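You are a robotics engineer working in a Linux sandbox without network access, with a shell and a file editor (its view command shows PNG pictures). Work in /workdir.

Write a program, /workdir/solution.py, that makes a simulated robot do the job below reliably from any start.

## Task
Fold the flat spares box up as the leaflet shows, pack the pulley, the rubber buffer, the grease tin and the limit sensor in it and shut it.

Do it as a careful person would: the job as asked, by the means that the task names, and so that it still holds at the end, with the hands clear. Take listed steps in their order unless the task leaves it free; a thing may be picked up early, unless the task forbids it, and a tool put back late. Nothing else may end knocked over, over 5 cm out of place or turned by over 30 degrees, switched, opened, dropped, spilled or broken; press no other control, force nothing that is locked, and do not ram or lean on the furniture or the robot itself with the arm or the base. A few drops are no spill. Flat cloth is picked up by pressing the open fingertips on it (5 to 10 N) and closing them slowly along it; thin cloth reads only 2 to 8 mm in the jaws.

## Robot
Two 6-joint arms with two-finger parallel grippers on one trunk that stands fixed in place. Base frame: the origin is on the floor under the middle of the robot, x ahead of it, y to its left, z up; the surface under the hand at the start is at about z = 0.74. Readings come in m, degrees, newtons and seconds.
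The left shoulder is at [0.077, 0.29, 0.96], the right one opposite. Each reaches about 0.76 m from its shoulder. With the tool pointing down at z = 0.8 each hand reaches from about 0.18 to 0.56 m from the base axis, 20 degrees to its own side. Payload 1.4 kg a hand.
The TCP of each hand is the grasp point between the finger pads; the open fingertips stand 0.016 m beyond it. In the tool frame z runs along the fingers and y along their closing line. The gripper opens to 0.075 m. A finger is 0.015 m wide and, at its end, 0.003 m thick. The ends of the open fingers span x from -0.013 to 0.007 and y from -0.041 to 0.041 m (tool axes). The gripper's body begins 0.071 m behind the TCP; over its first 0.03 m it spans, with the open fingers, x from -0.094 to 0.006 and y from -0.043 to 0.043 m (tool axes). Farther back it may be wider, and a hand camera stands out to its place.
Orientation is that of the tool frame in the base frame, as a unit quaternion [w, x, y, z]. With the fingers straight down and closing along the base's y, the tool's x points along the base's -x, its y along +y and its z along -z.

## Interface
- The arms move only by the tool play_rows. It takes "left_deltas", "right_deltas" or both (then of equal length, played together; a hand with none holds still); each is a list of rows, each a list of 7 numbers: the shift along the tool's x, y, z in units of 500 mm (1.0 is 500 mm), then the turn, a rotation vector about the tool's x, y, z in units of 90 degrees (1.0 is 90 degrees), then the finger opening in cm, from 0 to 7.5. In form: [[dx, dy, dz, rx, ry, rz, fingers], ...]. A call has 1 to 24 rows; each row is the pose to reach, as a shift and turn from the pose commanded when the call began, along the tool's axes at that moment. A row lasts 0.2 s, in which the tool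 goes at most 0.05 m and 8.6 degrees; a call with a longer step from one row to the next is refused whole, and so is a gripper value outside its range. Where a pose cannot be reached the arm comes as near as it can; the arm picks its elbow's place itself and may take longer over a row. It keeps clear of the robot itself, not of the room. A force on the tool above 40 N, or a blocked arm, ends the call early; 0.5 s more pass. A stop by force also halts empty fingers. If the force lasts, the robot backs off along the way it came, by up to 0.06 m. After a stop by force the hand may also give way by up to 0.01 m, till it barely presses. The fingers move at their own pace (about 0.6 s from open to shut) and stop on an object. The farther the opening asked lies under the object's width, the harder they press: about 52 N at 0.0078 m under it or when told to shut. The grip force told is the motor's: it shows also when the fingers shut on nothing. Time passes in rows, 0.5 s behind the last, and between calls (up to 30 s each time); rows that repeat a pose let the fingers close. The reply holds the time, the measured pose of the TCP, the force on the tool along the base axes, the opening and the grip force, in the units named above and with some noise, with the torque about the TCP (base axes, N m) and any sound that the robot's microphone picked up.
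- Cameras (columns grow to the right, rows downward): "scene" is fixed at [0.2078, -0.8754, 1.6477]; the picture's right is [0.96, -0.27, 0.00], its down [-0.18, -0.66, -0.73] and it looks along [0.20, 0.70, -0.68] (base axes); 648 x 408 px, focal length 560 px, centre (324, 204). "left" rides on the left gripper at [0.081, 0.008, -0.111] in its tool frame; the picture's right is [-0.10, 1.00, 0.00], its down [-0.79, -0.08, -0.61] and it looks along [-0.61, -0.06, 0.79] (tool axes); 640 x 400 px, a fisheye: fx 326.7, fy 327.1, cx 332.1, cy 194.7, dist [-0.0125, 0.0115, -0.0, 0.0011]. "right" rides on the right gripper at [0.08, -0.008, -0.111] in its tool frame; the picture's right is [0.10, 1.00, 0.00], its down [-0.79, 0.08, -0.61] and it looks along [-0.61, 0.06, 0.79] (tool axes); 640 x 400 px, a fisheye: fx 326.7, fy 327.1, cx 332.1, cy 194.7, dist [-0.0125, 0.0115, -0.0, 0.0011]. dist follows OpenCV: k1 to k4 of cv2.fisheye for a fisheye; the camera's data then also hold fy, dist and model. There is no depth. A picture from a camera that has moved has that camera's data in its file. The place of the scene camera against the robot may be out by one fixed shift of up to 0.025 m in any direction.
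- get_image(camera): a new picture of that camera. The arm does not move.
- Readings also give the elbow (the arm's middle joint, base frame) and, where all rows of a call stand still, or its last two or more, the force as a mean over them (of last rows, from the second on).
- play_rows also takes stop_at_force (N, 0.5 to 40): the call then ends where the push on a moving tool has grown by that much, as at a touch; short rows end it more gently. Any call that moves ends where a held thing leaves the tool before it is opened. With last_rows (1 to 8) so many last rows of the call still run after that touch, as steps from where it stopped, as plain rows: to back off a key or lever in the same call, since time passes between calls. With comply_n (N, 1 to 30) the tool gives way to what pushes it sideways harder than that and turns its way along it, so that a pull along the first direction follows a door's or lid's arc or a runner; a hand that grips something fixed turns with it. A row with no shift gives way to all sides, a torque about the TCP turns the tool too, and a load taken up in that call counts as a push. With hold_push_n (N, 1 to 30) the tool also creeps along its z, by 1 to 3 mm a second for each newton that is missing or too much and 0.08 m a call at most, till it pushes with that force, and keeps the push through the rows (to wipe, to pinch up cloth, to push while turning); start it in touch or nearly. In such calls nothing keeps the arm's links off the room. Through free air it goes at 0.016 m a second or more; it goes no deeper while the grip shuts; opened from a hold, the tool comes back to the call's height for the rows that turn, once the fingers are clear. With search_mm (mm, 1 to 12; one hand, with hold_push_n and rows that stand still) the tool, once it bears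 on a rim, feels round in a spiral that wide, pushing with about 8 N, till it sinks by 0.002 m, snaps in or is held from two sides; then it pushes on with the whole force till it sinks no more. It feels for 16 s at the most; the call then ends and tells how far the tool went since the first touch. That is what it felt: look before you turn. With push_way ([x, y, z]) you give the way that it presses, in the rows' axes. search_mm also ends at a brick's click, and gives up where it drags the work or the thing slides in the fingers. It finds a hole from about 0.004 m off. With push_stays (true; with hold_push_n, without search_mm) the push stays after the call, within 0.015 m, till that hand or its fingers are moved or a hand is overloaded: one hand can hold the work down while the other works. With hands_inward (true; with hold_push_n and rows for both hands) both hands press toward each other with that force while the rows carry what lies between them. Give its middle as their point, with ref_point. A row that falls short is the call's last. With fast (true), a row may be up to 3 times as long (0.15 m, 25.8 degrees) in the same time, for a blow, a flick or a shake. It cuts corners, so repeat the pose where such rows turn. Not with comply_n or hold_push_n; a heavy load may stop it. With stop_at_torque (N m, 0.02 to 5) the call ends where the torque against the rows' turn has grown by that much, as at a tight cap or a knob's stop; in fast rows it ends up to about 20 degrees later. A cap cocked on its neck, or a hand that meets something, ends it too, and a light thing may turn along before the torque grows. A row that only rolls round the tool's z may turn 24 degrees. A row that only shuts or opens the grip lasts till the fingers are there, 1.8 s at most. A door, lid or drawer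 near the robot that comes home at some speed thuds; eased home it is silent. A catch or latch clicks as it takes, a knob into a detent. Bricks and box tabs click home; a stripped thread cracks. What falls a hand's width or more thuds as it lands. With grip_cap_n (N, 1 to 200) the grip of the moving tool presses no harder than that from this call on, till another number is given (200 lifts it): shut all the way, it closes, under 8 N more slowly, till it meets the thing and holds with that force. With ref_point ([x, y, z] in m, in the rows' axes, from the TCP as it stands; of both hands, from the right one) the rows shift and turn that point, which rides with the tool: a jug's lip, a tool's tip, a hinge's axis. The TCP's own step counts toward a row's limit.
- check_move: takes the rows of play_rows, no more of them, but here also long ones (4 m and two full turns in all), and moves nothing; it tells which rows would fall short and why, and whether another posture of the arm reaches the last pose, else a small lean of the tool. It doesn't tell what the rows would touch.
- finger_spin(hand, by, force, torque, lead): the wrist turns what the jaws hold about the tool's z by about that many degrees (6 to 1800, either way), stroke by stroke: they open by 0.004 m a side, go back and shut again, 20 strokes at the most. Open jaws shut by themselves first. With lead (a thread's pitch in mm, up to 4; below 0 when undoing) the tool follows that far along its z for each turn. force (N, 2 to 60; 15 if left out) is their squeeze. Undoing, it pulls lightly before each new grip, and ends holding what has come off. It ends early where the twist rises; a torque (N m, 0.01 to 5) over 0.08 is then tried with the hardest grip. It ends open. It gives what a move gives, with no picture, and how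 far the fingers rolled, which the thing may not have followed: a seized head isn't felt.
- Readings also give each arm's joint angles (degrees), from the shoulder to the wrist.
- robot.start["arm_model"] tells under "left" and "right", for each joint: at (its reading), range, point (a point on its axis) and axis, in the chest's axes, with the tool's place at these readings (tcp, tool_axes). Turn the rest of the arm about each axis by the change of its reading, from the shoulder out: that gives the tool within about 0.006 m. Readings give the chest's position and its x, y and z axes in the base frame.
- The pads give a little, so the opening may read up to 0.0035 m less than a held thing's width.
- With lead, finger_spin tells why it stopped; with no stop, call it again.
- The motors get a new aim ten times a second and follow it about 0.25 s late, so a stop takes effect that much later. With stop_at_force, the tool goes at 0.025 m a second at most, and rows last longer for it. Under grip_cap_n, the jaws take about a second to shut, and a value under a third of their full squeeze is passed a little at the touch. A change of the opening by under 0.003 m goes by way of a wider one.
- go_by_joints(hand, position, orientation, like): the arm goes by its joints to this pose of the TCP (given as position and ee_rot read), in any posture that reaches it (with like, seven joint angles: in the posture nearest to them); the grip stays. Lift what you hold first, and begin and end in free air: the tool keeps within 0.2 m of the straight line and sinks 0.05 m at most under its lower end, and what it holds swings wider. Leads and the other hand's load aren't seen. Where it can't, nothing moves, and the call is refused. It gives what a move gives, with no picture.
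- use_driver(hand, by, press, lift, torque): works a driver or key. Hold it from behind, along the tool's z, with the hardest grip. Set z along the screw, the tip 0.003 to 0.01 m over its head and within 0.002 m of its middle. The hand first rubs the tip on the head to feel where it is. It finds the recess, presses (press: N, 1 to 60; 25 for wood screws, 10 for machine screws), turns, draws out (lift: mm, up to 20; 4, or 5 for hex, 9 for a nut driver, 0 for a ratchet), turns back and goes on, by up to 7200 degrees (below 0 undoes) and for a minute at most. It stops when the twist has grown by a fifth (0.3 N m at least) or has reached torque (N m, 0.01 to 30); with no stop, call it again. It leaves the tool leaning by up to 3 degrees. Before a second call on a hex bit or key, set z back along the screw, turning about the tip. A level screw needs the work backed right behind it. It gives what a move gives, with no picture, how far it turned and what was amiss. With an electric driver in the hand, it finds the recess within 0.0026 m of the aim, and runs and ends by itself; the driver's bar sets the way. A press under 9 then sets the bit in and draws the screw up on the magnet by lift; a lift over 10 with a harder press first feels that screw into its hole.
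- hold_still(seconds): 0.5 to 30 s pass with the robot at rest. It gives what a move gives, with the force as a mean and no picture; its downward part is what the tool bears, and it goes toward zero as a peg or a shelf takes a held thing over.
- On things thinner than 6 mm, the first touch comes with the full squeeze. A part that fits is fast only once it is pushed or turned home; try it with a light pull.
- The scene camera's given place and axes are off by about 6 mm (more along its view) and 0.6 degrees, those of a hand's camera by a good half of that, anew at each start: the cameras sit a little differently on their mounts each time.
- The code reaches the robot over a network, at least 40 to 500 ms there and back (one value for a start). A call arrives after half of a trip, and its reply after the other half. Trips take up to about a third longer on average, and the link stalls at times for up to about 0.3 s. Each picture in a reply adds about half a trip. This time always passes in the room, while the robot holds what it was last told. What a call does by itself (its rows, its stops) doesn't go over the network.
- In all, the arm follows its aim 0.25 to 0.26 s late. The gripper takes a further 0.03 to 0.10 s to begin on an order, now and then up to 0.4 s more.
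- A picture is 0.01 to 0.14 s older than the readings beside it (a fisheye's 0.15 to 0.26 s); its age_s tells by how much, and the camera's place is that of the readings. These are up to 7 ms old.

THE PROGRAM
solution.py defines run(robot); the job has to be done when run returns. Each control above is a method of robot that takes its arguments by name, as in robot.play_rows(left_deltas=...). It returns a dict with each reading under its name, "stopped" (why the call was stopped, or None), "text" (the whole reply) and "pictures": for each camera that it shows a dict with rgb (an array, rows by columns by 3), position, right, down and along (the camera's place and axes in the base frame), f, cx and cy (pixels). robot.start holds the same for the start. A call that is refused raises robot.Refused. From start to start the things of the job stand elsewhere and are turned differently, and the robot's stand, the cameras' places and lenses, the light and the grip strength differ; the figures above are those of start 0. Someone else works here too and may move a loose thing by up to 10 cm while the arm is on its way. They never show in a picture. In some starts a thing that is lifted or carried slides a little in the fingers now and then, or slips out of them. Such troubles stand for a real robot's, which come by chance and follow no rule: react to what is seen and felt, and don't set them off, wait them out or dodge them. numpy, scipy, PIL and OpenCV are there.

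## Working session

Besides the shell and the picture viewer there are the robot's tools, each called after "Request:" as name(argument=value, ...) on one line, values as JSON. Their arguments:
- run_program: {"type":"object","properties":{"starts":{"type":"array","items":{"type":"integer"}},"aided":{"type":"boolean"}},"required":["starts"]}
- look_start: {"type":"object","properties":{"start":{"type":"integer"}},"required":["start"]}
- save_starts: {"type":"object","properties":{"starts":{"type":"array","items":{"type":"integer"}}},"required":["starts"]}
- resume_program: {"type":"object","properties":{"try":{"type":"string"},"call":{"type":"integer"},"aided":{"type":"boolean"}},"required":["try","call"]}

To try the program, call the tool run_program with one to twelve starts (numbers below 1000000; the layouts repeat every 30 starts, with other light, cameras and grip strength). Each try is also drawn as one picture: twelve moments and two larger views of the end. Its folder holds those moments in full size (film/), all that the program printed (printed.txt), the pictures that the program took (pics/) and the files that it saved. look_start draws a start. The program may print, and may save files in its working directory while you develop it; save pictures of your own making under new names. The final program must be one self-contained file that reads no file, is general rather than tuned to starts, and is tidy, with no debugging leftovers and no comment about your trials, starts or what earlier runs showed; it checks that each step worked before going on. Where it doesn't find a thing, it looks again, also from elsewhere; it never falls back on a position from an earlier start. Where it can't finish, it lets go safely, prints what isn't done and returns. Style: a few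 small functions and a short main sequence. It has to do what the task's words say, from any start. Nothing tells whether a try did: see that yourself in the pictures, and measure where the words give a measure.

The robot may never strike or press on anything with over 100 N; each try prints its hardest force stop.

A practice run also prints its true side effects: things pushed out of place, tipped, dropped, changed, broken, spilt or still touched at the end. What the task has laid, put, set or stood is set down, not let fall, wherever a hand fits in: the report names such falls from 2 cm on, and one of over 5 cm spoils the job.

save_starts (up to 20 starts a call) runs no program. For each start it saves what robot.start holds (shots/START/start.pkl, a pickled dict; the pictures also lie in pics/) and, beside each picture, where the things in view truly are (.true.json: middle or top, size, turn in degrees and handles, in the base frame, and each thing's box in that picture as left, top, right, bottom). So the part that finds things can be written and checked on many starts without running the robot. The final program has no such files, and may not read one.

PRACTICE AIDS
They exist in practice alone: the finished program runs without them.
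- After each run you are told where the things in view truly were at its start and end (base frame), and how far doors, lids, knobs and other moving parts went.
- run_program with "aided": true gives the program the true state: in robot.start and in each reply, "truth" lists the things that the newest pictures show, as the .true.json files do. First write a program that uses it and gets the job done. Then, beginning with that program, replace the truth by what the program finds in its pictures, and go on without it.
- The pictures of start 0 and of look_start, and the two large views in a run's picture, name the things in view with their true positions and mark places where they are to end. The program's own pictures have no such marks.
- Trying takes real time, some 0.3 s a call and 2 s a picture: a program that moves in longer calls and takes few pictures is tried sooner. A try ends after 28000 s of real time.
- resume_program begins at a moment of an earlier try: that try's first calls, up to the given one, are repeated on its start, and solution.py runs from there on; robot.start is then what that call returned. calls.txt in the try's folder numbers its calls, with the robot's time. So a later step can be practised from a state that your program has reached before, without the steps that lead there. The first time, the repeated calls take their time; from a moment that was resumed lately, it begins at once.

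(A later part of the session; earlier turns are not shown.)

```bash
cd /workdir; cat src/a_base.py
```

```text
"""Folds the flat spares box as its leaflet shows, packs the four parts in it and shuts it.

The hand cameras follow the outline of a hinged model of the box. The same fit calibrates the arms, whose
readings are some degrees off. Lengths are in metres, forces in newtons and the card's angles in degrees.
"""
import re
from collections import namedtuple

import cv2
import numpy as np
from numpy.linalg import inv, norm
from scipy.spatial.transform import Rotation


class Mishap(Exception):
    """Something went otherwise than planned."""


# ---------------------------------------------------------------- geometry

def pose(place=(0, 0, 0), axes=np.eye(3)):
    T = np.eye(4)
    T[:3, :3], T[:3, 3] = axes, place
    return T


def shift(x=0., y=0., z=0.):
    return pose((x, y, z))


def rotation(vector):
    return cv2.Rodrigues(np.array(vector, float))[0]


def rotvec(axes):
    return Rotation.from_matrix(axes).as_rotvec()


def rx(degrees):
    return pose(axes=rotation([np.radians(degrees), 0, 0]))


def ry(degrees):
    return pose(axes=rotation([0, np.radians(degrees), 0]))


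def rz(degrees):
    return pose(axes=rotation([0, 0, np.radians(degrees)]))


def cos(degrees):
    return np.cos(np.radians(degrees))


def sin(degrees):
    return np.sin(np.radians(degrees))


def bearing(vector):
    return np.degrees(np.arctan2(vector[1], vector[0]))


def twist(six):
    return pose(six[:3], rotation(six[3:]))


def apply(T, points):
    return np.asarray(points, float) @ T[:3, :3].T + T[:3, 3]


def between(A, B, share):
    turn = rotvec(A[:3, :3].T @ B[:3, :3])
    return pose(A[:3, 3] + share * (B[:3, 3] - A[:3, 3]), A[:3, :3] @ rotation(share * turn))


def steps(A, B, length, degrees):
    """How many steps of at most this length and turn lead from one pose to another."""
    turn = np.degrees(norm(rotvec(A[:3, :3].T @ B[:3, :3])))
    return max(1, int(np.ceil(max(norm(A[:3, 3] - B[:3, 3]) / length, turn / degrees))))


TABLE = .74
UP = np.array([0, 0, 1.])
DOWN = np.diag([-1., 1, -1, 1])     # fingers down, closing along y, camera toward the robot
TIP = shift(z=.016)


# ---------------------------------------------------------------- the arms

JOINTS = [0, 1, 3, 4, 5, 6]                             # those of the seven readings that move
STIFFNESS = np.array([250, 300, 300, 40, 12, 10.])      # of the joints' control, N m / rad
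FLEX = np.array([0, .0006, .0005, .011, .014, 0])       # that the motors don't read, rad / N m
FRICTION = np.radians([.06, .2, .1, .38, .6, .65])      # by how much each joint trails its command
CAMERAS = {'left': twist([.0805, .0079, -.1119, -.4966, -.5482, 1.6015]),
           'right': twist([.0804, -.0079, -.1114, -.5338, -.4839, 1.4151])}

# An arm's errors: joint offsets, place of its foot, seat of its camera, flex, and what is left near the last posture.
OFFSET, FOOT, SEAT, SAG, LOCAL = (slice(i, i + 6) for i in range(0, 30, 6))
ARM_DOUBT = np.r_[[.04] * 6, [.006] * 3, [.01] * 3, .002, .002, .004, [.003] * 3,
                  1e-4, .001, .001, .008, .012, .012, [.003] * 6]

# Where the fingertips are to be, their opening, the force they are to exert, and the least number of rows to take.
Way = namedtuple('Way', 'tip grip force rows', defaults=(0., np.zeros(3), 1))


class Arm:
    """The kinematics of one arm, and what it was last told."""

    def __init__(self, name, start, errors):
        model, chest = start['arm_model'][name], np.array([0, 0, start['chest position'][2]])
        self.name, self.side, self.errors = name, 1 if name == 'left' else -1, errors
        self.zero, self.limits = np.radians(model['at'])[JOINTS], np.radians(model['range'])[JOINTS]
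        self.points, self.axes = np.array(model['point'])[JOINTS] + chest, np.array(model['axis'])[JOINTS]
        self.axes /= norm(self.axes, axis=1)[:, None]
        self.tool = pose(model['tcp'] + chest, Rotation.from_matrix(np.transpose(model['tool_axes'])).as_matrix())
        self.limits[2, 0] = np.radians(16)      # the elbow stays short of straight
        self.errors[SAG] = FLEX
        self.read(start)
        self.commanded, self.in_step, self.slack = self.reading, True, np.zeros(6)
        self.way = Way(self.tip(), self.width)

    def read(self, reply):
        w, x, y, z = reply[self.name + '_ee_rot']
        self.reading = pose(reply[self.name + '_position'], Rotation.from_quat([x, y, z, w]).as_matrix())
        self.q = self.solve(self.reading, np.radians(reply[self.name + '_joint angles'])[JOINTS])[0]
        self.width = reply[self.name + '_grip_width']

    def chain(self, q):
        """The tool's pose, and each joint's axis with a point on it."""
        T, points, axes = np.eye(4), np.zeros((6, 3)), np.zeros((6, 3))
        for i, (point, axis) in enumerate(zip(self.points, self.axes)):
            points[i], axes[i] = apply(T, point), T[:3, :3] @ axis
            turn = rotation(axis * (q[i] - self.zero[i]))
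            T = T @ pose(point - turn @ point, turn)
        return T @ self.tool, axes, points

    def solve(self, goal, q):
        """The joint angles for a pose of the tool, and by how much they miss it."""
        for _ in range(60):
            T, axes, points = self.chain(q)
            miss = np.r_[goal[:3, 3] - T[:3, 3], .2 * rotvec(goal[:3, :3] @ T[:3, :3].T)]
            if norm(miss) < 2e-5:
                break
            J = np.c_[np.cross(axes, T[:3, 3] - points), .2 * axes]
            step = np.linalg.solve(J @ J.T + (2e-5 + .1 * norm(miss)) * np.eye(6), J @ miss)
            q, before = np.clip(q + step * min(1, .4 / abs(step).max()), *self.limits.T), q
            if norm(q - before) < 1e-4:
                break
        return q, norm(miss)

    def posture(self, tip, q):
        return self.solve(inv(self.foot()) @ tip @ inv(TIP), q)

    def reaches(self, tip):
        return self.posture(tip, self.zero)[1] < .001

    def weight(self, q):
        """The torques of gravity at the joints."""
        T, axes, p = self.chain(q)
        centres = np.array([p[0], (p[1] + p[2]) / 2, (p[2] + p[3]) / 2, (p[3] + p[4]) / 2, p[5], apply(T, [-.04, 0, -.09])])
        masses = np.array([0, 1.47, .98, .47, .4, .7])
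        levers = np.cumsum((masses[:, None] * centres)[::-1], 0)[::-1] - np.cumsum(masses[::-1])[::-1, None] * p
        return (axes * np.cross(levers, -9.81 * UP)).sum(1)

    def foot(self):
        return pose(self.points[0]) @ twist(self.errors[FOOT]) @ pose(-self.points[0])

    def unread(self, weight):
        return self.errors[OFFSET] + self.errors[LOCAL] + self.errors[SAG] * weight

    def hand(self, q, weight):
        """Where the unloaded tool truly is at these readings."""
        return self.foot() @ self.chain(q + self.unread(weight))[0]

    def tip(self):
        return self.hand(self.q, self.weight(self.q)) @ TIP

    def lag(self):
        """How far the fingertips trail their way point, with the flex under the force that they exert."""
        T, axes, points = self.chain(self.q)
        levers = np.cross(axes, (T @ TIP)[:3, 3] - points)
        return (self.way.tip - self.tip())[:3, 3] + (FLEX * (levers @ self.way.force)) @ levers

    def command(self, tip, force, before):
        """The pose to command so that the fingertips get to their place and push with this force."""
        q = self.posture(tip, before)[0]
        self.slack = np.clip(self.slack + 4 * (q - before), -FRICTION, FRICTION)
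        T, axes, points = self.chain(q)
        torque = np.cross(axes, (T @ TIP)[:3, 3] - points) @ force
        aim = q + self.slack + torque * (1 / STIFFNESS + FLEX) - self.unread(self.weight(q))
        return self.chain(np.clip(aim, *(self.limits + [.02, -.02]).T))[0], q

    def rows(self, ways, speed):
        """The way points as one pose to command and one finger opening for each row."""
        rows, before = [], self.commanded
        q = self.posture(self.way.tip, self.q)[0]
        for way in ways:
            last, self.way = self.way, way
            count = max(way.rows, steps(last.tip, way.tip, speed * .2, 8))
            for s in np.arange(1, count + 1) / count:
                T, q = self.command(between(last.tip, way.tip, s), (1 - s) * last.force + s * way.force, q)
                parts = steps(before, T, .048, 8.4)
                rows += [(between(before, T, (k + 1) / parts), (1 - s) * last.grip + s * way.grip) for k in range(parts)]
                before = T
        return rows

    def delta(self, T, grip):
        step = inv(self.commanded) @ T
        return np.r_[step[:3, 3] / .5, rotvec(step[:3, :3]) / (np.pi / 2), np.clip(grip * 100, 0, 7.5)].tolist()


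# ---------------------------------------------------------------- the box

CARD = .0026

# In the blank's frame: y points to the front wall, x to the side far from the robot. Heading is the way from the
# crease to the free edge. The outline is that of the far half, or of the far one of a pair.
Panel = namedtuple('Panel', 'parent crease heading length outline')
PANELS = {
    'base': Panel(None, (0, 0), 0, 0, [(.0715, .0765), (.0715, -.0765)]),
    'front wall': Panel('base', (0, .0765), 90, .0471, [(.0728, .1236), (.0728, .0765)]),
    'wall top': Panel('front wall', (0, .1236), 90, .0527, [(.068, .1305), (.068, .1236)]),
    'inner wall': Panel('wall top', (0, .1305), 90, .0458, [(.021, .1763), (.022, .1792), (.055, .1792), (.056, .1763),
                                                           (.067, .1763), (.067, .1305)]),
    'back wall': Panel('base', (0, -.0765), -90, .0471, [(.0728, -.0765), (.0728, -.1236)]),
    'lid': Panel('back wall', (0, -.1236), -90, .143, [(.0675, -.1236), (.0675, -.2666)]),
    'flap': Panel('lid', (0, -.2666), -90, .0385, [(.0624, -.2666), (.0514, -.3051)]),
    'far side': Panel('base', (.0715, 0), 0, .0472, [(.0715, .0732), (.1187, .0732), (.1187, -.0732), (.0715, -.0732)]),
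    'far front ear': Panel('far side', (.0955, .0732), 90, .0606, [(.0745, .0732), (.0745, .1338), (.1063, .1338),
                                                                  (.1169, .115), (.1169, .0732)]),
    'far back ear': Panel('far side', (.0955, -.0732), -90, .0545, [(.074, -.0732), (.074, -.1277), (.1065, -.1277),
                                                                   (.1168, -.108), (.1168, -.0732)]),
    'far wing': Panel('lid', (.067, -.1953), 0, .0392, [(.067, -.128), (.0753, -.1302), (.0875, -.1416), (.099, -.1574),
                                                       (.1062, -.1735), (.1062, -.245), (.067, -.26)]),
}


def complete(panels):
    """Adds the near halves and the near ones of each pair."""
    for name, panel in list(panels.items()):
        mirror = [(-x, y) for x, y in panel.outline]
        if name.startswith('far'):
            panels[name.replace('far', 'near')] = Panel(panel.parent.replace('far', 'near'), (-panel.crease[0], panel.crease[1]),
                                                        180 - panel.heading, panel.length, mirror)
        else:
            panels[name] = panel._replace(outline=panel.outline + mirror[::-1])


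def sample_outlines():
    """Points some 4 mm apart round each panel: the panel's number, the point and the direction of its edge."""
    samples = []
    for number, panel in enumerate(PANELS.values()):
        corners = np.c_[panel.outline, np.zeros(len(panel.outline))]
        for a, b in zip(corners, np.roll(corners, -1, 0)):
            count = round(norm(b - a) / .004)
            samples += [(number, a + (b - a) * (k + .5) / count, (b - a) / norm(b - a)) for k in range(count) if count > 1]
    return map(np.array, zip(*samples))


complete(PANELS)
OWNERS, POINTS, TANGENTS = sample_outlines()
FACES = np.stack([POINTS, POINTS + CARD * UP])
# For each crease, a frame with x along it, y along the unfolded panel and z the way that it folds.
CREASES = {name: shift(*panel.crease, CARD / 2) @ rz(panel.heading - 90) for name, panel in PANELS.items()}
# The state of the box. The wall top's angle is the roll over both of its creases.
STATE = ['x', 'y', 'heading'] + [name for name in PANELS if name not in ('base', 'inner wall')]


def split_roll(roll):
    """The angles of those two creases: the one that is bent first gives more readily, till it lies on the ears."""
    top = min(.75 * roll, 92)
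    return top, roll - top


class Box:
    """Where the box lies and how far each crease is folded."""

    def __init__(self, state):
        self.state = state

    def __getitem__(self, name):
        return self.state[STATE.index(name)]

    def __setitem__(self, name, value):
        self.state[STATE.index(name)] = value

    @property
    def pose(self):
        return shift(self['x'], self['y'], TABLE) @ rz(self['heading'])

    def lies_at(self, place, within):
        off = inv(place) @ self.pose
        return norm(off[:2, 3]) < within and abs(bearing(off[:, 0])) < 400 * within

    def motions(self, changed=()):
        """For each panel, the motion from the blank's frame to where it is, or would be with some angles changed."""
        motions, angles = {'base': self.pose}, {**dict(zip(STATE, self.state)), **dict(changed)}
        angles['wall top'], angles['inner wall'] = split_roll(angles['wall top'])
        for name, panel in list(PANELS.items())[1:]:
            motions[name] = motions[panel.parent] @ CREASES[name] @ rx(angles[name]) @ inv(CREASES[name])
        return motions

    def crease(self, name, changed=()):
        return self.motions(changed)[PANELS[name].parent] @ CREASES[name]

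    def place(self, points, owners=OWNERS):
        """Where these points of the blank are now."""
        motions = np.array(list(self.motions().values()))[owners]
        return np.einsum('nij,...nj->...ni', motions[:, :3, :3], points) + motions[:, :3, 3]
```

```bash
cd /workdir; cat src/d_work.py
```

```text
# ---------------------------------------------------------------- moving and looking

class Worker:
    """Both arms with their cameras, and what is known of the box, the parts and the table."""

    def __init__(self, robot):
        self.robot, self.tracker = robot, Tracker()
        self.left, self.right = self.arms = [Arm(name, robot.start, self.tracker.state[errors])
                                             for name, errors in Tracker.ARMS.items()]
        self.box, self.parts, self.packed, self.sounds = self.tracker.box, {}, set(), ''
        self.free = self.station = None      # the free table, and where the box was last put

    def note(self, reply):
        for arm in self.arms:
            arm.read(reply)
        self.sounds += reply['text']
        return reply

    def move(self, plans, speed=.2, settle=1, **options):
        """Takes the arms through their way points together."""
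        paths = {arm: arm.rows(ways, speed) for arm, ways in plans.items()}
        rows = [{arm: path[min(k, len(path) - 1)] for arm, path in paths.items()}
                for k in range(max(map(len, paths.values())) + settle)]
        upsets = 0
        while rows:
            batch = [row for row in rows[:24] if len(row) == len(rows[0])]
            deltas = {arm.name + '_deltas': [arm.delta(*row[arm]) for row in batch] for arm in batch[0]}
            reply = self.note(self.robot.play_rows(**deltas, **options))
            cut = re.search(r'(?:stopped in|out of reach[^:]*:) row (\d+)', reply['text'])
            played, upsets = int(cut[1]) if cut else len(batch), upsets + bool(cut or reply['stopped'])
            rows, last = rows[played:], batch[played - 1]
            for arm in last:
                arm.commanded = last[arm][0]
                arm.in_step &= arm.name + ' hand out of reach' not in reply['text']
            if upsets > 3 or reply['stopped'] and 'left the tool' not in reply['text']:
                for arm in self.arms:
                    arm.commanded, arm.way, arm.in_step = arm.reading, Way(arm.tip(), arm.way.grip), False
                raise Mishap('a move was stopped')
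            if reply['stopped']:        # card that springs off a finger stops both arms too: take up their aims again
                aims = {arm: last.get(arm, (arm.commanded, arm.way.grip)) for arm in self.arms}
                rows = [{arm: (between(arm.reading, T, s), grip) for arm, (T, grip) in aims.items()} for s in (.5, 1)] + rows
                for arm in self.arms:
                    arm.commanded, arm.in_step = arm.reading, False

    def hover(self, arm, ways, **options):
        """A move that ends in free air. Rows are relative, so after a stop or a shortfall the pose is given in full."""
        self.move({arm: ways}, **options)
        if not arm.in_step:
            T, q = arm.command(ways[-1].tip, np.zeros(3), arm.q)
            x, y, z, w = Rotation.from_matrix(T[:3, :3]).as_quat()
            try:
                self.note(self.robot.go_by_joints(hand=arm.name, position=T[:3, 3].tolist(), orientation=[w, x, y, z],
                                                  like=np.insert(np.degrees(q), 2, 0).tolist()))
            except self.robot.Refused:
                return
            arm.commanded, arm.way, arm.in_step = T, ways[-1], True

    def go(self, arm, way, height=.075, **options):
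        """To a way point in free air; a long way leads over everything lower than `height`."""
        ways = []
        if norm((arm.way.tip - way.tip)[:2, 3]) > .04:
            ways = [raised(end, TABLE + height - end.tip[2, 3]) for end in (arm.way, way) if end.tip[2, 3] < TABLE + height]
        self.hover(arm, ways + [way], **options)

    def park(self, arm):
        self.go(arm, Way(shift(.32, arm.side * .24, TABLE + .12) @ DOWN, arm.way.grip))

    def braced(self, arm, ways, **options):
        """One hand works while the other, which holds the box down, pushes back."""
        holder = self.left if arm is self.right else self.right
        held = holder.way
        return self.move({arm: ways, holder: [Way(held.tip, held.grip, held.force * UP - .7 * way.force * (1 - UP), way.rows)
                                              for way in ways]}, **options)

    def view(self, arm):
        return View(arm, self.robot.get_image(camera=arm.name)['pictures'][arm.name])

    def look(self, arm, expected=()):
        """Brings the model up to date with a new picture; `expected` gives the angles that were just changed."""
        for name in expected:
            self.box[name] = expected[name]
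        if not self.tracker.track(self.view(arm), expected) or not self.box.lies_at(self.station, .03):
            raise Mishap('the box is not where it should be')


def raised(way, height):
    return Way(shift(z=height) @ way.tip, way.grip)


def backed(way, length):
    """The way point drawn back along the fingers."""
    return Way(way.tip @ shift(z=-length), way.grip)


def insist(what, done, act, tries=3):
    """Acts until a check holds."""
    for _ in range(tries):
        if done():
            return
        act()
    if not done():
        raise Mishap(what)


# Where the left hand looks from, mirrored for the right: x, y, height, heading, lean.
VIEWPOINTS = [(.24, .16, .22, 0, -3), (.36, .15, .22, 0, 5), (.47, .18, .19, 0, 24), (.38, .16, .14, -65, 5)]


def leaning(place, heading, lean):
    """The hand's pose with the fingers leaning toward a heading."""
    return pose(place) @ rz(heading) @ ry(-lean) @ DOWN


def look_around(bot, viewpoints):
    views = []
    for x, y, height, heading, lean in viewpoints:
        bot.move({arm: [raised(arm.way, max(0, TABLE + .13 - arm.way.tip[2, 3])),
                        Way(leaning((x, arm.side * y, TABLE + height), arm.side * heading, lean), .075)] for arm in bot.arms})
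        views += [bot.view(arm) for arm in bot.arms]
    return views


def find_parts(bot, views, names):
    """Notes where these parts are; looks from more places for those that it misses."""
    for x, y in ((.42, .13), (.44, .3), (.53, .14), (.54, .28), (None, None)):
        found = {name: [seen for view in views for seen in sightings(view, name)] for name in names}
        bot.parts.update({name: max(seen, key=lambda s: s.score) for name, seen in found.items() if seen})
        names = [name for name in names if not found[name]]
        if not names:
            return
        if x:
            views = look_around(bot, [(x, y, .15, 0, 200 * (x - .39))])
    raise Mishap('not found: ' + ', '.join(names))


def survey(bot):
    """Calibrates the arms on the flat blank, and finds the parts and the free table."""
    views = look_around(bot, VIEWPOINTS)
    for view in views[2:6]:
        bot.tracker.seat_camera(view)
    if not bot.tracker.calibrate(views):
        views = look_around(bot, [(x + .03, y + .08, *rest) for x, y, *rest in VIEWPOINTS])
        if not bot.tracker.calibrate(views):
            raise Mishap('the flat box was not found')
    find_parts(bot, views, PARTS)
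    bot.free = free_table(views, bot.box, bot.parts)
```

```bash
cd /workdir; cat src/f_fold.py
```

```text
# ---------------------------------------------------------------- holding and sliding the box

def drag_blank(bot, goal):
    """Slides the flat blank with the fingertips of both hands, which go farther than the card since the arms give."""
    spots, start = {bot.left: (0, .11, CARD), bot.right: (0, -.15, CARD)}, bot.box.pose

    def way(arm, share, press=0, rows=1):
        pull = apply(goal, spots[arm]) - apply(start, spots[arm])
        beyond = pull * [.25 if pull[0] > 0 else .1, .06, 0] + .016 * pull / max(norm(pull), .012)
        return Way(pose(apply(between(start, goal, share), spots[arm]) + share * beyond) @ DOWN, 0, -press * UP, rows)

    count = max(3, *(steps(way(arm, 0).tip, way(arm, 1).tip, .017, 8) for arm in spots))
    bot.move({arm: [raised(arm.way, .02), raised(way(arm, 0), .04)] for arm in spots})
    bot.move({arm: [raised(way(arm, 0), -.001), way(arm, 0, 8, 2)] for arm in spots}, speed=.06, settle=0)
    bot.move({arm: [way(arm, (k + 1) / count, 8) for k in range(count)] for arm in spots}, hold_push_n=5)
    bot.move({arm: [way(arm, 1, -2, 8), raised(way(arm, 1), .09)] for arm in spots})
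    bot.box.state[:3], bot.station = (*goal[:2, 3], bearing(goal[:, 0])), goal
    for arm in spots:
        arm.in_step = False
        bot.hover(arm, [arm.way])
        bot.look(arm)


def place_blank(bot):
    """Brings the blank square before the robot, with table all round it for the fingers."""
    goal = pose(nearest_room(bot.free & (GRID[..., 0] > .18), np.array([.352, .03]), .14, .12, .3, .195))
    clear_way(bot, goal)
    insist('the blank could not be slid into place', lambda: bot.box.lies_at(goal, .016), lambda: drag_blank(bot, goal))
    bot.station = goal


def hold_down(bot, arm, place, lean, force):
    def way():
        return Way(bot.box.pose @ shift(*place) @ rx(lean) @ DOWN, 0, -force * UP, 3)

    bot.go(arm, backed(way(), .07))
    bot.look(arm)
    bot.move({arm: [backed(way(), .02), raised(way(), -.001), raised(way(), -.001), way()]}, speed=.08)


def let_up(bot, arm):
    bot.move({arm: [Way(arm.way.tip, rows=2), backed(arm.way, .07)]}, settle=0)


def wall_grip(place, height, opening):
    return Way(place @ shift(0, .073, height) @ DOWN, opening)


def slide_box(bot, goal):
    """Takes the box by its front wall and slides it; the left hand keeps hold."""
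    arm = bot.left
    bot.go(arm, wall_grip(bot.box.pose, .08, .04))
    bot.look(arm)
    bot.move({arm: [wall_grip(bot.box.pose, .06, .04), wall_grip(bot.box.pose, .025, .04)]})
    bot.move({arm: [wall_grip(bot.box.pose, .025, 0)]}, settle=3, grip_cap_n=25)
    bot.move({arm: [wall_grip(goal, .025, 0)]}, speed=.1, settle=2)
    bot.box.state[:3], bot.station = (*goal[:2, 3], bearing(goal[:, 0])), goal


def release_wall(bot):
    free = Way(bot.left.way.tip, .04, rows=3)
    bot.hover(bot.left, [free, raised(free, .06)], grip_cap_n=200)
    bot.look(bot.left)


# ---------------------------------------------------------------- folding

# How a hand works on a panel: its place along the crease, its turn and roll, how far the edge is pried up, the
# crease's moment, how far the panel is bent, and the angles between which it has to come to rest.
Fold = namedtuple('Fold', 'along turn roll pried moment top least most')
FOLDS = {
    'wall top': Fold(0, 0, 0, 52, 0, 0, 0, 0),
    'far side': Fold(-.044, 0, -17, 37, .2, 150, 62, 80),
    'near side': Fold(.044, 180, 17, 37, .2, 150, 62, 80),
    'far wing': Fold(.038, 180, 24, 39, .26, 168, 84, 96),
    'near wing': Fold(-.038, 0, -24, 39, .26, 168, 84, 96),
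    'flap': Fold(0, 180, 0, 39, .125, 110, 45, 65),
}


def fold_frame(box, name):
    return box.pose @ CREASES[name] @ shift(x=FOLDS[name].along)


def outer_finger(box, name, y, z, lead, opening):
    """The hand's pose with its outer fingertip at (y, z) from a crease, and lower than the inner one by `lead`."""
    fold = FOLDS[name]
    return fold_frame(box, name) @ shift(0, y, z) @ rx(-lead) @ shift(y=-opening / 2) @ ry(fold.roll) @ rz(fold.turn) @ DOWN


def over_panel(box, name):
    """From where the lifted edge of a panel shows against the table."""
    return Way(outer_finger(box, name, PANELS[name].length + .008, .05, 0, .06) @ shift(x=.035), .06)


def pry(bot, arm, name):
    """Sets one fingertip against a flat panel's edge and the other on the card beyond its crease, pinches lightly and
    tips the edge up."""
    box, fold, length = bot.box, FOLDS[name], PANELS[name].length
    frame, opening, corner = fold_frame(box, name), min(.075, length + .028), .005 * abs(sin(fold.roll))

    def way(gap, height, inward=0, down=0, rows=1, lead=5.5):
        return Way(outer_finger(box, name, length + gap, corner - CARD / 2 + height, lead, opening), opening,
                   frame[:3, :3] @ (0, -inward, -down), rows)

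    bot.hover(arm, [way(.009, .015)], grip_cap_n=11)
    height = .001
    for _ in range(4):
        bot.braced(arm, [way(.009, height + .003), way(.008, height), way(-.001, height, rows=2), way(0, height, 3, 0, 2)], speed=.06)
        gap = -arm.lag() @ frame[:3, 1]
        if abs(gap) < .004:
            break
        height += .0008 * np.sign(gap)      # the finger stuck on the table, or went over the edge
        bot.braced(arm, [way(gap, height + .004)], settle=0)
    bot.braced(arm, [way(0, 0, 4, 2), way(0, 0, 4, 6, 2, 2.2), way(0, 0, 3, 16, 2, 2)], speed=.06)
    grip = length + .008
    bot.move({arm: [arm.way._replace(grip=grip, rows=1)]}, settle=2)
    width = arm.width
    pivot = frame @ shift(0, length - width - .001, CARD / 2)
    start = outer_finger(box, name, length, corner - CARD / 2, np.degrees(CARD / width), width)
    top = bearing((length * cos(fold.pried) + width - length, length * sin(fold.pried)))
    bot.braced(arm, [Way(pivot @ rx(angle) @ inv(pivot) @ start, grip - .004, -15 * UP) for angle in np.linspace(0, top, 6)[1:]])
    down=arm.width*1000
    free = Way(arm.way.tip, min(.075, arm.width + .014), rows=2)
    bot.hover(arm, [free._replace(force=.7 * arm.way.force, rows=1), free, raised(free, .025), over_panel(box, name)],
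              grip_cap_n=200)
    bot.look(arm, {name: 8})
    return f'{(width - length)*1000:.1f} h{height*1000:.1f} gap{gap*1000:.0f} end{down-length*1000:.1f}'


def lift_edge(bot, arm, name):
    """Pries until a fingertip fits under the edge."""
    bot.go(arm, over_panel(bot.box, name))
    bot.look(arm, {name: bot.box[name]})
    insist(f'the edge of the {name} could not be lifted', lambda: bot.box[name] > 7.5,
           lambda: pry(bot, arm, name), 5)


def sweep(bot, arm, name):
    """Gets a fingertip under the lifted edge and bends the panel far past upright, since card springs back."""
    box, fold, length, start = bot.box, FOLDS[name], PANELS[name].length, bot.box[name]
    bite, opening = np.clip(length * sin(start), .003, .011), .05

    def at(y, z, lead, force=(0, 0, 0), rows=1):
        return Way(outer_finger(box, name, y, z, lead, opening), opening, fold_frame(box, name)[:3, :3] @ force, rows)

    def way(angle, back=0., up=0., push=1):
        outward, onward = rx(angle)[:3, 1], rx(angle)[:3, 2]
        moment = fold.moment * np.interp(angle, [0, 20, 90], [0, .65, .8]) * np.clip((angle - start) / 15, 0, 1)
        force = onward * moment / length - outward * np.interp(angle, [20, 50, 80], [6, 4, 0])
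        return at(length * cos(angle) + CARD / 2 * sin(angle) + back,
                  length * sin(angle) - np.interp(angle, [start, max(60, start + 1)], [bite, .012]) + up,
                  np.interp(angle, [60, 120], [8, 3]), force * push)

    bot.hover(arm, [way(start, .007, .025, 0)])
    bot.braced(arm, [way(start, .007, -.001, 0), way(start, 0, -.001, 0), way(start, 0, -.001)._replace(rows=2)], speed=.06)
    bot.braced(arm, [way(angle) for angle in np.linspace(start, 90, 11)[1:]])
    if fold.top < 120:
        bot.braced(arm, [way(97), way(fold.top - 6)], settle=2)
        bot.braced(arm, [way(90, push=0), way(70, push=0), way(55, .006, .035, 0)])
    else:
        y, z, push = -.6 * length, .52 * length, .83 * fold.moment / length
        ways = [at(-.3 * length, .66 * length, 4, (0, -1.3 * push, -1), 2)]
        for _ in range(3):
            bot.braced(arm, ways + [at(y, z, 3, (0, -push, -3), 2)])
            lag = (inv(fold_frame(box, name)) @ arm.tip())[1, 3] + opening / 2 - y
            ways, push = [], push + np.clip(300 * lag, -3, 3)
            if lag < .004:
                break
        low = y * np.tan(np.radians(fold.top)) + CARD / 2
        bot.braced(arm, [at(y, z, 3, (0, -push, -3), 2), at(y, low, 3, (0, -.6 * push, -9), 4)], settle=2)
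        bot.braced(arm, [at(y, z, 3, rows=3), at(0, .7 * length, 5, rows=2), at(.012, length + .025, 5)])
    bot.look(arm, {name: (fold.least + fold.most) / 2})


def raise_panel(bot, arm, name):
    def act():
        if bot.box[name] < 40:
            lift_edge(bot, arm, name)
        sweep(bot, arm, name)

    insist(f'the {name} is not up', lambda: bot.box[name] > FOLDS[name].least, act, 4)


def fold_sides(bot):
    """The inner wall's edge is pried up first, while there is still room for the hand."""
    place_blank(bot)
    if bot.box['wall top'] < 7.5:
        hold_down(bot, bot.right, (0, -.16, CARD), 15, 14)
        lift_edge(bot, bot.left, 'wall top')
        let_up(bot, bot.right)
    hold_down(bot, bot.right, (-.008, -.052, CARD), 21, 20)
    for name in ('far side', 'near side'):
        raise_panel(bot, bot.left, name)
    let_up(bot, bot.right)


def push_ear(bot, arm, name):
    """Takes an ear round with the closed fingers; its side gives way a little."""
    box, side, start = bot.box, PANELS[name].parent, bot.box[name]
    far, front = 1 if 'far' in name else -1, 1 if 'front' in name else -1

    def way(angle, back=0., up=0., push=1):
        ear = box.crease(name, {side: np.interp(angle, [30, 110], [box[side], 88])}) @ rx(angle)
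        tip = pose(apply(ear, (far * .002, .036, -.0063 - back)) + up * UP, box.pose[:3, :3]) @ rx(-10 * front) @ rz(20 * front)
        return Way(tip @ DOWN, 0, ear[:3, 2] * push * np.clip((angle - start) / 20, 0, 1))

    bot.go(arm, way(start, .018, .05, 0))
    bot.look(arm, {side: box[side]})
    bot.move({arm: [way(start, .018, 0, 0)] + [way(angle) for angle in np.linspace(start, 138, 11)]}, speed=.1, settle=2)
    bot.hover(arm, [way(angle, push=0) for angle in (120, 105, 90)] + [way(90, .004, .06, 0)], speed=.1)
    bot.look(arm, {name: 70, side: box[side] - 3})


def fold_ears(bot):
    def fold_pair(arm, end):
        for name in (f'far {end} ear', f'near {end} ear'):
            insist(f'the {name} is not in', lambda: bot.box[name] > 52, lambda: push_ear(bot, arm, name))

    place_blank(bot)
    bot.park(bot.right)
    hold_down(bot, bot.left, (0, .055, CARD), -18, 14)
    fold_pair(bot.right, 'back')
    let_up(bot, bot.left)
    bot.go(bot.left, Way(bot.box.pose @ shift(.09, .12, .09) @ rx(-10) @ DOWN))
    hold_down(bot, bot.right, (0, -.03, CARD), 15, 18)
    fold_pair(bot.left, 'front')


def wall_edge(wall, roll):
    """The inner wall's edge and the way it folds, in the frame of the front wall's crease; `roll` is over both upper creases."""
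    top, rest = split_roll(roll)
    inner = rx(wall) @ shift(y=.0471) @ rx(top) @ shift(y=.0069) @ rx(rest)
    return apply(inner, (0, .0458, -CARD / 2)), inner[:3, 2]


def raise_front_wall(bot):
    """Curls the front wall up from its free edge."""
    box, arm, opening = bot.box, bot.left, .025

    def way(wall, roll, back=0., up=0., push=1):
        frame, (edge, onward), slope = box.crease('front wall'), wall_edge(wall, roll), wall + roll
        bite = np.clip(wall_edge(*start)[0][2], .003, .011)
        force = onward * np.interp(roll - start[1], [0, 25], [0, 2.4]) - rx(slope)[:3, 1] * np.interp(slope, [40, 100, 130], [4, 2, 0])
        tip = pose(edge - bite * rx(max(slope, 70))[:3, 1] + (0, back, up)) @ rx(-np.interp(slope, [60, 150], [20, 8]))
        return Way(frame @ tip @ shift(y=-opening / 2) @ DOWN, opening, frame[:3, :3] @ force * push)

    start = box['front wall'], box['wall top']
    bot.go(arm, way(*start, .02, .05, 0))
    bot.look(arm, {'wall top': box['wall top']})
    start = box['front wall'], box['wall top']
    bot.braced(arm, [way(*start, .012, .02, 0), way(*start, .012, -.001, 0), way(*start, 0, -.001, 0),
                     way(*start, 0, -.001)._replace(rows=2)], speed=.06)
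    curl = [(start[0] + 1, start[1] + 8), (3, 32), (5, 45), (7, 60), (10, 75), (15, 90), (25, 100), (40, 102), (55, 100)]
    bot.braced(arm, [way(*angles) for angles in curl if sum(angles) > sum(start)], speed=.1)
    bot.braced(arm, [way(*angles, push=0) for angles in ((50, 80), (40, 60), (30, 45))] + [way(25, 40, .02, .04, 0)])
    bot.look(arm, {'front wall': 25, 'wall top': 45})


def pinch_side(bot, name):
    """The right hand sets a side upright and holds it. Gives the way points to let go by."""
    arm, far = bot.right, 1 if 'far' in name else -1

    def way(out, height, opening, rows=1):
        return Way(bot.box.pose @ shift(far * (.0715 + out), -.05, height) @ ry(-2 * far) @ rx(22) @ rz(90) @ DOWN, opening, rows=rows)

    bot.go(arm, way(.006, .075, .045))
    bot.move({arm: [way(.006, .022, .045)]}, speed=.1)
    bot.move({arm: [way(0, .022, 0, 3)]}, settle=2, grip_cap_n=25)
    return [way(.003, .022, .04, 2), way(.003, .075, .04)]


def roll_inner_wall(bot):
    """Stands the front wall up, rolls the inner wall over the ears and pinches the two together."""
    box, arm = bot.box, bot.left
    frame, start = box.crease('front wall'), (box['front wall'], box['wall top'])

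    def way(wall, roll, lean, opening=None, back=0., up=0., push=1., rows=1):
        (edge, onward), slope = wall_edge(wall, roll), wall + roll
        finger = edge - .011 * rx(max(slope, 75))[:3, 1] + (0, np.interp(slope, [120, 180], [.003, 0]) + back, up)
        opening = opening or (CARD / 2 - finger[1]) / cos(lean)
        force = onward * push * np.interp(slope, [50, 80, 120, 160, 200, 230], [0, 1.2, 1.5, 2.8, 2.8, 0])
        return Way(frame @ pose(finger) @ rx(-lean) @ shift(y=opening / 2) @ DOWN, opening, frame[:3, :3] @ force, rows)

    def astride(opening, height, rows=2):
        return Way(frame @ shift(0, (CARD - opening) / 2, height - CARD / 2) @ DOWN, opening, rows=rows)

    bot.go(arm, way(*start, 25, .06, .025, .03, 0))
    bot.braced(arm, [way(*start, 25, .06, .015, 0, 0)] + [way(*angles, 25, .055) for angles in np.linspace(start, (78, 65), 5)], speed=.08)
    bot.braced(arm, [way(82, 78, 24, .05, push=1.4), way(86, 88, 22, .045, push=2, rows=2)], speed=.06)
    let_up(bot, bot.right)
    bot.move({bot.right: pinch_side(bot, 'far side')}, grip_cap_n=200)
    release = pinch_side(bot, 'near side')
    bot.move({arm: [way(90, roll, lean, rows=2) for roll, lean in ((95, 21), (105, 18), (120, 13), (135, 7))]
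              + [astride(.034, .012), astride(.034, .003)]}, speed=.06)
    bot.move({arm: [astride(.011, .003, 4), Way(astride(.011, .003).tip)]}, settle=2, grip_cap_n=30)
    bot.move({bot.right: release, arm: [astride(.011, .003)._replace(grip=.03), astride(.03, .08)]}, grip_cap_n=200)
    bot.park(bot.right)
    bot.look(arm, {'front wall': 90, 'wall top': 180, **{name: 90 for name in PANELS if 'side' in name or 'front ear' in name}})


def seat_tabs(bot):
    """Presses on the wall's top till the tabs click into their slots."""
    top = Way(bot.box.pose @ shift(0, .07, .051) @ rz(-90) @ DOWN)
    bot.go(bot.left, raised(top, .025))
    bot.move({bot.left: [top] + [Way(top.tip, 0, -force * UP, 3) for force in (6, 14, 22)]}, speed=.06)
    bot.hover(bot.left, [top._replace(rows=2), raised(top, .05)])
    bot.look(bot.left)


def fold_front(bot):
    box = bot.box
    insist('the front wall is not up', lambda: box['front wall'] + box['wall top'] > 50, lambda: raise_front_wall(bot))
    roll_inner_wall(bot)
    seat_tabs(bot)


def fold_lid_flaps(bot):
    """The tuck flap is bent less than the wings: its spring against the front wall is what keeps the lid shut."""
    slide_box(bot, pose(nearest_room(bot.free & (GRID[..., 0] > .2), np.array([bot.box['x'], .11]), .125, .1, .3, .095)))
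    release_wall(bot)
    hold_down(bot, bot.left, (0, -.15, CARD), -30, 18)
    for name in ('far wing', 'near wing', 'flap'):
        raise_panel(bot, bot.right, name)
    let_up(bot, bot.left)
    bot.park(bot.right)


def crease_back_ear(bot, name):
    """Now that the sides are fast, bends a back ear right over so that it stays square."""
    box, arm, start = bot.box, bot.right, bot.box[name]

    def way(angle, back=0., up=0., push=1):
        ear = box.crease(name) @ rx(angle)
        place = apply(ear, (0, .04, -CARD / 2 - np.interp(angle, [90, 170], [.004, .008]) - back)) + up * UP
        return Way(pose(place, box.pose[:3, :3]) @ rx(22) @ ry(-22 if 'far' in name else 0) @ DOWN, 0,
                   ear[:3, 2] * push * np.interp(angle, [start, 150, 170], [0, 1.2, 2.5]))

    bot.go(arm, way(start, .015, .05, 0))
    bot.look(arm)
    bot.move({arm: [way(start, .015, 0, 0)] + [way(angle) for angle in np.linspace(start, 174, 9)]}, speed=.1, settle=2)
    bot.hover(arm, [way(angle, push=0) for angle in (153, 131, 110)] + [way(110, .004, .05, 0)], speed=.1)
    bot.look(arm, {name: 90})


def ready_to_pack(bot):
    slide_box(bot, pose(nearest_room(bot.free, np.array([.335, 0]), .08, .08, .28, .1)))
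    for name in ('far back ear', 'near back ear'):
        crease_back_ear(bot, name)
    bot.park(bot.right)
    release_wall(bot)
```

```bash
cd /workdir; cat src/b_see.py src/c_parts.py
```

```text
# ---------------------------------------------------------------- seeing

TABLE_COLOUR = np.array([.82, 1, .905])
# The outline of an open finger in the tool's frame: (y, z) along its outer edge and (x, z) along its inner one.
FINGER_OUTER = np.array([(3.4, 14), (4.1, 10), (4.9, 4), (6.5, -2), (7, -8), (9.1, -14), (12.5, -22), (15.8, -30),
                         (19.1, -38)]) / 1000
FINGER_INNER = np.array([(-4.1, 14), (-5.5, 10), (-10.6, 4), (-17.9, -2), (-25.1, -10), (-29.4, -18), (-33.1, -26),
                         (-38, -34)]) / 1000


def pixels(image, uv):
    """The image's values at these places; zero outside it."""
    places = np.float32(uv).reshape(len(uv), -1, 2)
    return cv2.remap(image, places, None, cv2.INTER_LINEAR).reshape(uv.shape[:-1] + image.shape[2:])


def across(tangents):
    return tangents[:, ::-1] * [1, -1] / (norm(tangents, axis=1)[:, None] + 1e-9)


class View:
    """A hand camera's picture, with the posture that it was taken in."""

    def __init__(self, arm, picture):
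        self.arm, self.lens, self.q, self.width, self.weight = arm, picture, arm.q, arm.width, arm.weight(arm.q)
        self.rgb = cv2.GaussianBlur(np.float32(picture['rgb']), (0, 0), .8)
        table = self.rgb[self.rgb[..., 0] < .9 * self.rgb[..., 1] - 3]
        if len(table) > 3000:
            self.rgb *= TABLE_COLOUR / np.median(table / table[:, 1:2], 0)
        red, green, blue = cv2.split(self.rgb)
        self.hue = (red - green) / (red + green + 20)
        is_card = (self.hue > .04) & (self.hue < .2) & (blue > .5 * green)
        self.card = np.float32(is_card) - (self.hue < -.045)        # 1 on card, -1 on the table, else 0

    def camera(self):
        return self.arm.hand(self.q, self.weight) @ CAMERAS[self.arm.name] @ twist(self.arm.errors[SEAT])

    def project(self, points, camera=None):
        x, y, z = np.moveaxis(apply(inv(self.camera() if camera is None else camera), points), -1, 0)
        radius = np.hypot(x, y) + 1e-9
        angle = np.minimum(np.arctan2(radius, z), 1.8)
        scale = angle * np.polyval([*self.lens['dist'][::-1], 1], angle ** 2) / radius
        return np.stack([self.lens['cx'] + self.lens['f'] * scale * x, self.lens['cy'] + self.lens['fy'] * scale * y], -1)

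    def silhouette(self, outlines):
        mask = np.zeros(self.card.shape, np.uint8)
        for face in np.int32(outlines * 8):
            for polygon in np.split(face, np.flatnonzero(np.diff(OWNERS)) + 1):
                cv2.fillPoly(mask, [polygon], 1, shift=3)
        return mask

    def overlap(self, points):
        """The pixels of card, less those of table, that a box with these outline points would cover."""
        return self.card[self.silhouette(self.project(points)) > 0].sum()

    def contour(self, box):
        """The model's outer contour: points of the blank, their panels, their pixels and the normals there."""
        outlines = self.project(box.place(FACES))
        mask = self.silhouette(outlines)
        tangents = self.project(box.place(POINTS + .004 * TANGENTS)) - outlines[0]
        index = np.tile(np.flatnonzero(norm(tangents, axis=1) > 1.5), 2)
        normals = across(tangents[index]) * np.repeat([1, -1], len(index) // 2)[:, None]
        face = (outlines[:, index] * normals).sum(2).argmax(0)
        uv = outlines[face, index]
        if not len(uv):
            return uv, uv, uv, uv
        outer = ~pixels(mask, uv[:, None] + normals[:, None] * np.c_[[2.5, 5, 9]]).any(1)
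        outer &= (uv > 4).all(1) & (uv < np.array(mask.shape[::-1]) - 5).all(1)
        return FACES[face, index][outer], OWNERS[index][outer], uv[outer], normals[outer]


def find_edges(image, sides, uv, normals, reach):
    """How far along each normal the image falls off, with `sides` positive before and negative after; NaN if nowhere."""
    offsets = np.arange(-reach - 3, reach + 3.1, .5)
    lines = uv[:, None] + normals[:, None] * offsets[:, None]
    values, signs = pixels(image, lines), pixels(sides, lines)
    fall = values[:, 4:-8] - values[:, 8:-4]
    score = fall * (signs[:, :-12] > .5) * (signs[:, 12:] < -.5) * np.exp(-.5 * (offsets[6:-6] / reach) ** 2)
    best = score.argmax(1)
    near = np.take_along_axis(fall, np.clip(best[:, None] + np.arange(-3, 4), 0, fall.shape[1] - 1), 1)
    near = np.maximum(near - .5 * near.max(1, keepdims=True), 1e-9)
    return np.where(score.max(1) > .03, offsets[6:-6][best] + near @ np.arange(-1.5, 2, .5) / near.sum(1), np.nan)


class Tracker:
    """A Kalman filter over the errors of both arms and the state of the box."""
    ARMS = {'left': slice(0, 30), 'right': slice(30, 60)}
    BOX = slice(60, None)

    def __init__(self):
        self.state = np.zeros(60 + len(STATE))
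        self.spread = np.diag(np.r_[ARM_DOUBT, ARM_DOUBT, np.ones(len(STATE))] ** 2)
        self.box, self.postures = Box(self.state[self.BOX]), dict.fromkeys(self.ARMS, 0)

    def doubt_box(self, place, angles):
        """Drops what is known of the box but its present estimate."""
        self.spread[self.BOX] = self.spread[:, self.BOX] = 0
        self.spread[self.BOX, self.BOX] = np.diag(np.r_[place, place, 400 * place, angles] ** 2)

    def doubt_posture(self, view):
        """The local part of an arm's errors fades as its joints turn."""
        name = view.arm.name
        local, kept = np.arange(60)[self.ARMS[name]][LOCAL], np.exp(-.1 - norm(view.q - self.postures[name]))
        self.postures[name] = view.q
        self.state[local] *= kept
        self.spread[local] *= kept
        self.spread[:, local] *= kept
        self.spread[local, local] += (1 - kept ** 2) * ARM_DOUBT[LOCAL] ** 2

    def update(self, predict, normals, offsets, prior, noise):
        """One robust Gauss-Newton step toward the edges found. Gives the state's covariance after it."""
        found = np.isfinite(offsets)
        now, doubts = predict(), np.sqrt(np.diag(self.spread))
        slopes = np.zeros((found.sum(), len(self.state)))
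        for i, step in enumerate(doubts * .01):
            self.state[i] += step
            slopes[:, i] = ((predict() - now) * normals).sum(1)[found] / step
            self.state[i] -= step
        offsets = misfit = offsets[found]
        misfit, offsets = misfit * .3, offsets + slopes @ (self.state - prior)
        for _ in range(4):
            weighted = slopes.T / (noise ** 2 + (2 * misfit) ** 2)
            spread = np.linalg.solve(np.eye(len(prior)) + self.spread @ weighted @ slopes, self.spread)
            self.state[:] = prior + spread @ weighted @ offsets
            misfit = offsets - slopes @ (self.state - prior)
        return (spread + spread.T) / 2

    def seat_camera(self, view):
        """Finds how the camera sits on the hand from the outline of the open fingers."""
        half, points, tangents, outward = view.width / 2, [], [], []
        for side in (1, -1):
            outer = [(.006, side * (half + y), z) for y, z in FINGER_OUTER]
            inner = [(x, side * half, z) for x, z in FINGER_INNER]
            points += outer + inner
            tangents += [*np.gradient(outer, axis=0), *np.gradient(inner, axis=0)]
            outward += [(0, side * .001, 0)] * len(outer) + [(-.001, 0, 0)] * len(inner)

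        def predict(aside=0):
            return view.project(np.add(points, aside), CAMERAS[view.arm.name] @ twist(view.arm.errors[SEAT]))

        normals = across(predict(np.array(tangents) * .1) - predict())
        normals *= np.sign(((predict(outward) - predict()) * normals).sum(1))[:, None]
        dark, prior = -np.log(view.rgb.max(2) + 8), self.state.copy()
        sides = np.sign(dark - cv2.blur(dark, (11, 11)))
        for reach in (14, 8, 4, 2):
            offsets = find_edges(dark / 4, sides, predict(), normals, reach)
            spread = self.update(predict, normals, offsets, prior, max(1, reach / 3))
        self.spread = spread

    def follow(self, view, reaches=(20, 10, 5, 3)):
        """Fits the model to the edges between card and table. Gives the share of its contour that then agrees."""
        prior, spread = self.state.copy(), self.spread
        for reach in reaches:
            points, owners, uv, normals = view.contour(self.box)
            if len(uv) < 10:
                return 0
            offsets = find_edges(view.hue, view.card, uv, normals, reach)
            spread = self.update(lambda: view.project(self.box.place(points, owners)), normals, offsets, prior,
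                                 max(1.2, reach / 3))
        self.spread = spread
        return self.agreement(view)

    def agreement(self, view):
        _, _, uv, normals = view.contour(self.box)
        if not len(uv):
            return 0
        inside, outside = (pixels(view.card, uv + normals * step) for step in (-2.5, 2.5))
        right, wrong = ((inside > .5) & (outside < -.5)).sum(), ((inside < -.5) | (outside > .5)).sum()
        return right / (right + wrong + 2)

    def scan(self, views, name, values, pull=0.):
        """Sets one figure of the box to the value at which it best covers the card; `pull` favours the present one."""
        present, scores = self.box[name], []
        for value in values:
            self.box[name] = value
            points = self.box.place(FACES)
            scores.append(sum(view.overlap(points) for view in views) - pull * abs(value - present))
        self.box[name] = values[np.argmax(scores)]
        return max(scores)

    def search(self, views, scale=1.):
        """Shifts and turns the box to where it best covers the card."""
        for step in scale * np.array([.04, .015, .015, .005]):
            for name, unit in (('y', 1), ('x', 1), ('heading', 300)):
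                score = self.scan(views, name, self.box[name] + step * unit * np.arange(-3, 4))
        return score

    def calibrate(self, views):
        """Finds the flat blank and fits the arms' errors to all views of it. Tells whether they agree."""
        tries, before = [], (self.state.copy(), self.spread.copy())
        for heading in range(-180, 180, 60):
            self.box.state[:3] = .35 - .06 * sin(heading), .06 * cos(heading), heading
            tries.append((self.search(views[:4]), *self.box.state[:3]))
        self.box.state[:3] = max(tries)[1:]
        self.doubt_box(.03, np.full(len(STATE) - 3, .3))
        for view in sorted(views, key=lambda view: -view.overlap(self.box.place(FACES))):
            self.doubt_posture(view)
            self.follow(view, (40, 20, 10, 5, 3))
        if np.median([self.agreement(view) for view in views]) > .8:
            return True
        self.state[:], self.spread = before
        return False

    def recover(self, views):
        """Finds the box again after it may have been moved or bent. Tells whether the views then agree."""
        start, tries = self.box.state.copy(), []
        for turn in (0, -30, 30):
            self.box.state[:] = start
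            self.box['heading'] += turn
            tries.append((self.search(views), *self.box.state[:3]))
        self.box.state[:3] = max(tries)[1:]
        for _ in range(2):
            for name in STATE[3:]:
                self.scan(views, name, np.arange(0, 186 if name == 'wall top' else 96, 5.), 6)
            self.search(views, .2)
        self.doubt_box(.01, [8 if self.box[name] > 3 else 3 for name in STATE[3:]])
        for view in views:
            self.doubt_posture(view)
            self.follow(view, (12, 6, 3))
        return np.median([self.agreement(view) for view in views]) > .75

    def track(self, view, moved):
        """Follows the box into a new view, searching more widely as long as it doesn't agree."""
        self.doubt_posture(view)
        self.doubt_box(.004, [10 if name in moved else 3 if self.box[name] > 5 else .7 for name in STATE[3:]])
        state, spread = self.state.copy(), self.spread
        for scale in (0, .3, 1):
            if scale:
                self.search([view], scale)
            self.follow(view, (16, 8))
            for name in moved:
                self.scan([view], name, self.box[name] + np.arange(-90, 40, 3)[::-1].clip(-self.box[name]), 12)
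            self.state[:60], self.spread = state[:60], spread
            if self.follow(view, (8, 4, 3)) > .75:
                return True
            self.state[:], self.spread = state, spread
        return False


# ---------------------------------------------------------------- the parts and the table

# Length and width of its coloured part, the heights between which that lies, and its colour test on the logarithms
# of red and blue against green and on the brightness against the table's.
Part = namedtuple('Part', 'length width foot top test')
PARTS = {
    'grease tin': Part(.041, .04, .012, .018, lambda red, blue, light: (blue < -.5) & (red < .5)),
    'limit sensor': Part(.045, .023, 0, .017, lambda red, blue, light: (red > .5) & (blue > -.25)),
    'rubber buffer': Part(.035, .033, 0, .014, lambda red, blue, light: (light < .55) & (abs(red) < .25)),
    'pulley': Part(.038, .035, 0, .018, lambda red, blue, light: (light > .55) & (abs(red) < .12) & (blue > -.07)),
}
Sighting = namedtuple('Sighting', 'score place heading')

CELL = .002
GRID = np.stack(np.meshgrid(np.arange(.06, .8, CELL), np.arange(-.56, .56, CELL), [TABLE], indexing='ij'), -1)[:, :, 0]


def distances(place):
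    return norm(GRID[..., :2] - place[:2], axis=2)


def blobs(mask):
    """The patches of a mask, without its pinholes and thin lines."""
    mask = cv2.morphologyEx(np.uint8(mask), cv2.MORPH_CLOSE, np.ones((3, 3), np.uint8))
    cv2.fillPoly(mask, cv2.findContours(mask, cv2.RETR_EXTERNAL, cv2.CHAIN_APPROX_SIMPLE)[0], 1)
    mask = cv2.morphologyEx(mask, cv2.MORPH_OPEN, cv2.getStructuringElement(cv2.MORPH_ELLIPSE, (9, 9)))
    count, labels = cv2.connectedComponents(mask)
    return (labels == label for label in range(1, count))


def footprint(cells, smear):
    """Width, length and heading of the thing that covers these cells when its height smears it along a vector."""
    cells, way = cells - cells.mean(0), smear / (norm(smear) + 1e-9)
    cells = cells - np.outer(cells @ way, way) * min(.9, .9 * norm(smear) / (4 * (cells @ way).std()))
    spans, directions = np.linalg.eigh(np.cov(cells.T))
    return *(4 * np.sqrt(spans)), bearing(directions[:, 1])


def ring(image, place, inner, outer):
    radii = distances(place)
    return image[(radii > inner) & (radii < outer)].mean()


def sightings(view, name):
    """The patches in a view that look like this part, scored by size, surroundings and nearness."""
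    part, found, eye = PARTS[name], [], view.camera()[:3, 3]
    uv = view.project(GRID + (part.foot + part.top) / 2 * UP)
    red, green, blue = cv2.split(pixels(view.rgb, uv) + 4)
    ground = np.float32(abs(pixels(view.card, uv)) > .5)
    light = green * cv2.blur(ground, (61, 61)) / (cv2.blur(green * ground, (61, 61)) + 1e-3)
    for blob in blobs(part.test(np.log(red / green), np.log(blue / green), light) & (green > 4.5)):
        place = GRID[blob].mean(0)
        smear = (place - eye)[:2] / (eye[2] - TABLE) * (part.top - part.foot)
        width, length, heading = footprint(GRID[blob][:, :2], smear)
        misfit = max(abs(np.log([width / part.width, length / part.length])))
        if misfit > .25 or norm(place - eye) > .52:
            continue
        radius, top = (part.length + norm(smear)) / 2, place[:2] + smear / 2
        around = ring(ground, place, radius + .006, radius + .013)
        dark_hub = ring(light, top, .0035, .007) < .78 * ring(light, top, .01, .014)
        if around > .5 and not (name == 'pulley' and dark_hub):     # that would be a guide roller
            found.append(Sighting(around - 2 * misfit - norm(place - eye), place, heading))
    return found


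def free_table(views, box, parts):
    """The cells of the table that hold nothing but the blank and its parts."""
    seen = np.array([pixels(view.card, view.project(GRID)) for view in views])
    square = np.ones((9, 9), np.uint8)
    green = cv2.morphologyEx(np.uint8((seen < -.5).any(0)), cv2.MORPH_OPEN, square)
    table = cv2.fillConvexPoly(np.zeros_like(green), cv2.convexHull(cv2.findNonZero(green)), 1)
    ours = covered(box, box.pose, .012) | np.any([distances(part.place) < .045 for part in parts.values()], 0)
    return table & cv2.morphologyEx(green | ours, cv2.MORPH_CLOSE, square)


def covered(box, place, margin):
    """The cells within a margin of the box if it lay at this place."""
    points = apply(place @ inv(box.pose), box.place(POINTS))
    cells = np.int32((points - GRID[0, 0])[:, 1::-1] / CELL + .5)
    outside = cv2.fillConvexPoly(np.ones(GRID.shape[:2], np.uint8), cv2.convexHull(cells), 0)
    return cv2.distanceTransform(outside, cv2.DIST_L2, 5) * CELL <= margin


def nearest_room(free, wish, near, far, right, left):
    """The place nearest to the one wished for that has this much free table on its four sides."""
    near, far, right, left = (int(length / CELL) for length in (near, far, right, left))
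    room = cv2.erode(np.uint8(free), np.ones((near + far + 1, right + left + 1), np.uint8), anchor=(right, near),
                     borderValue=0)
    if not room.any():
        raise Mishap('there is no room on the table')
    return GRID[room > 0][distances(wish)[room > 0].argmin()]
```

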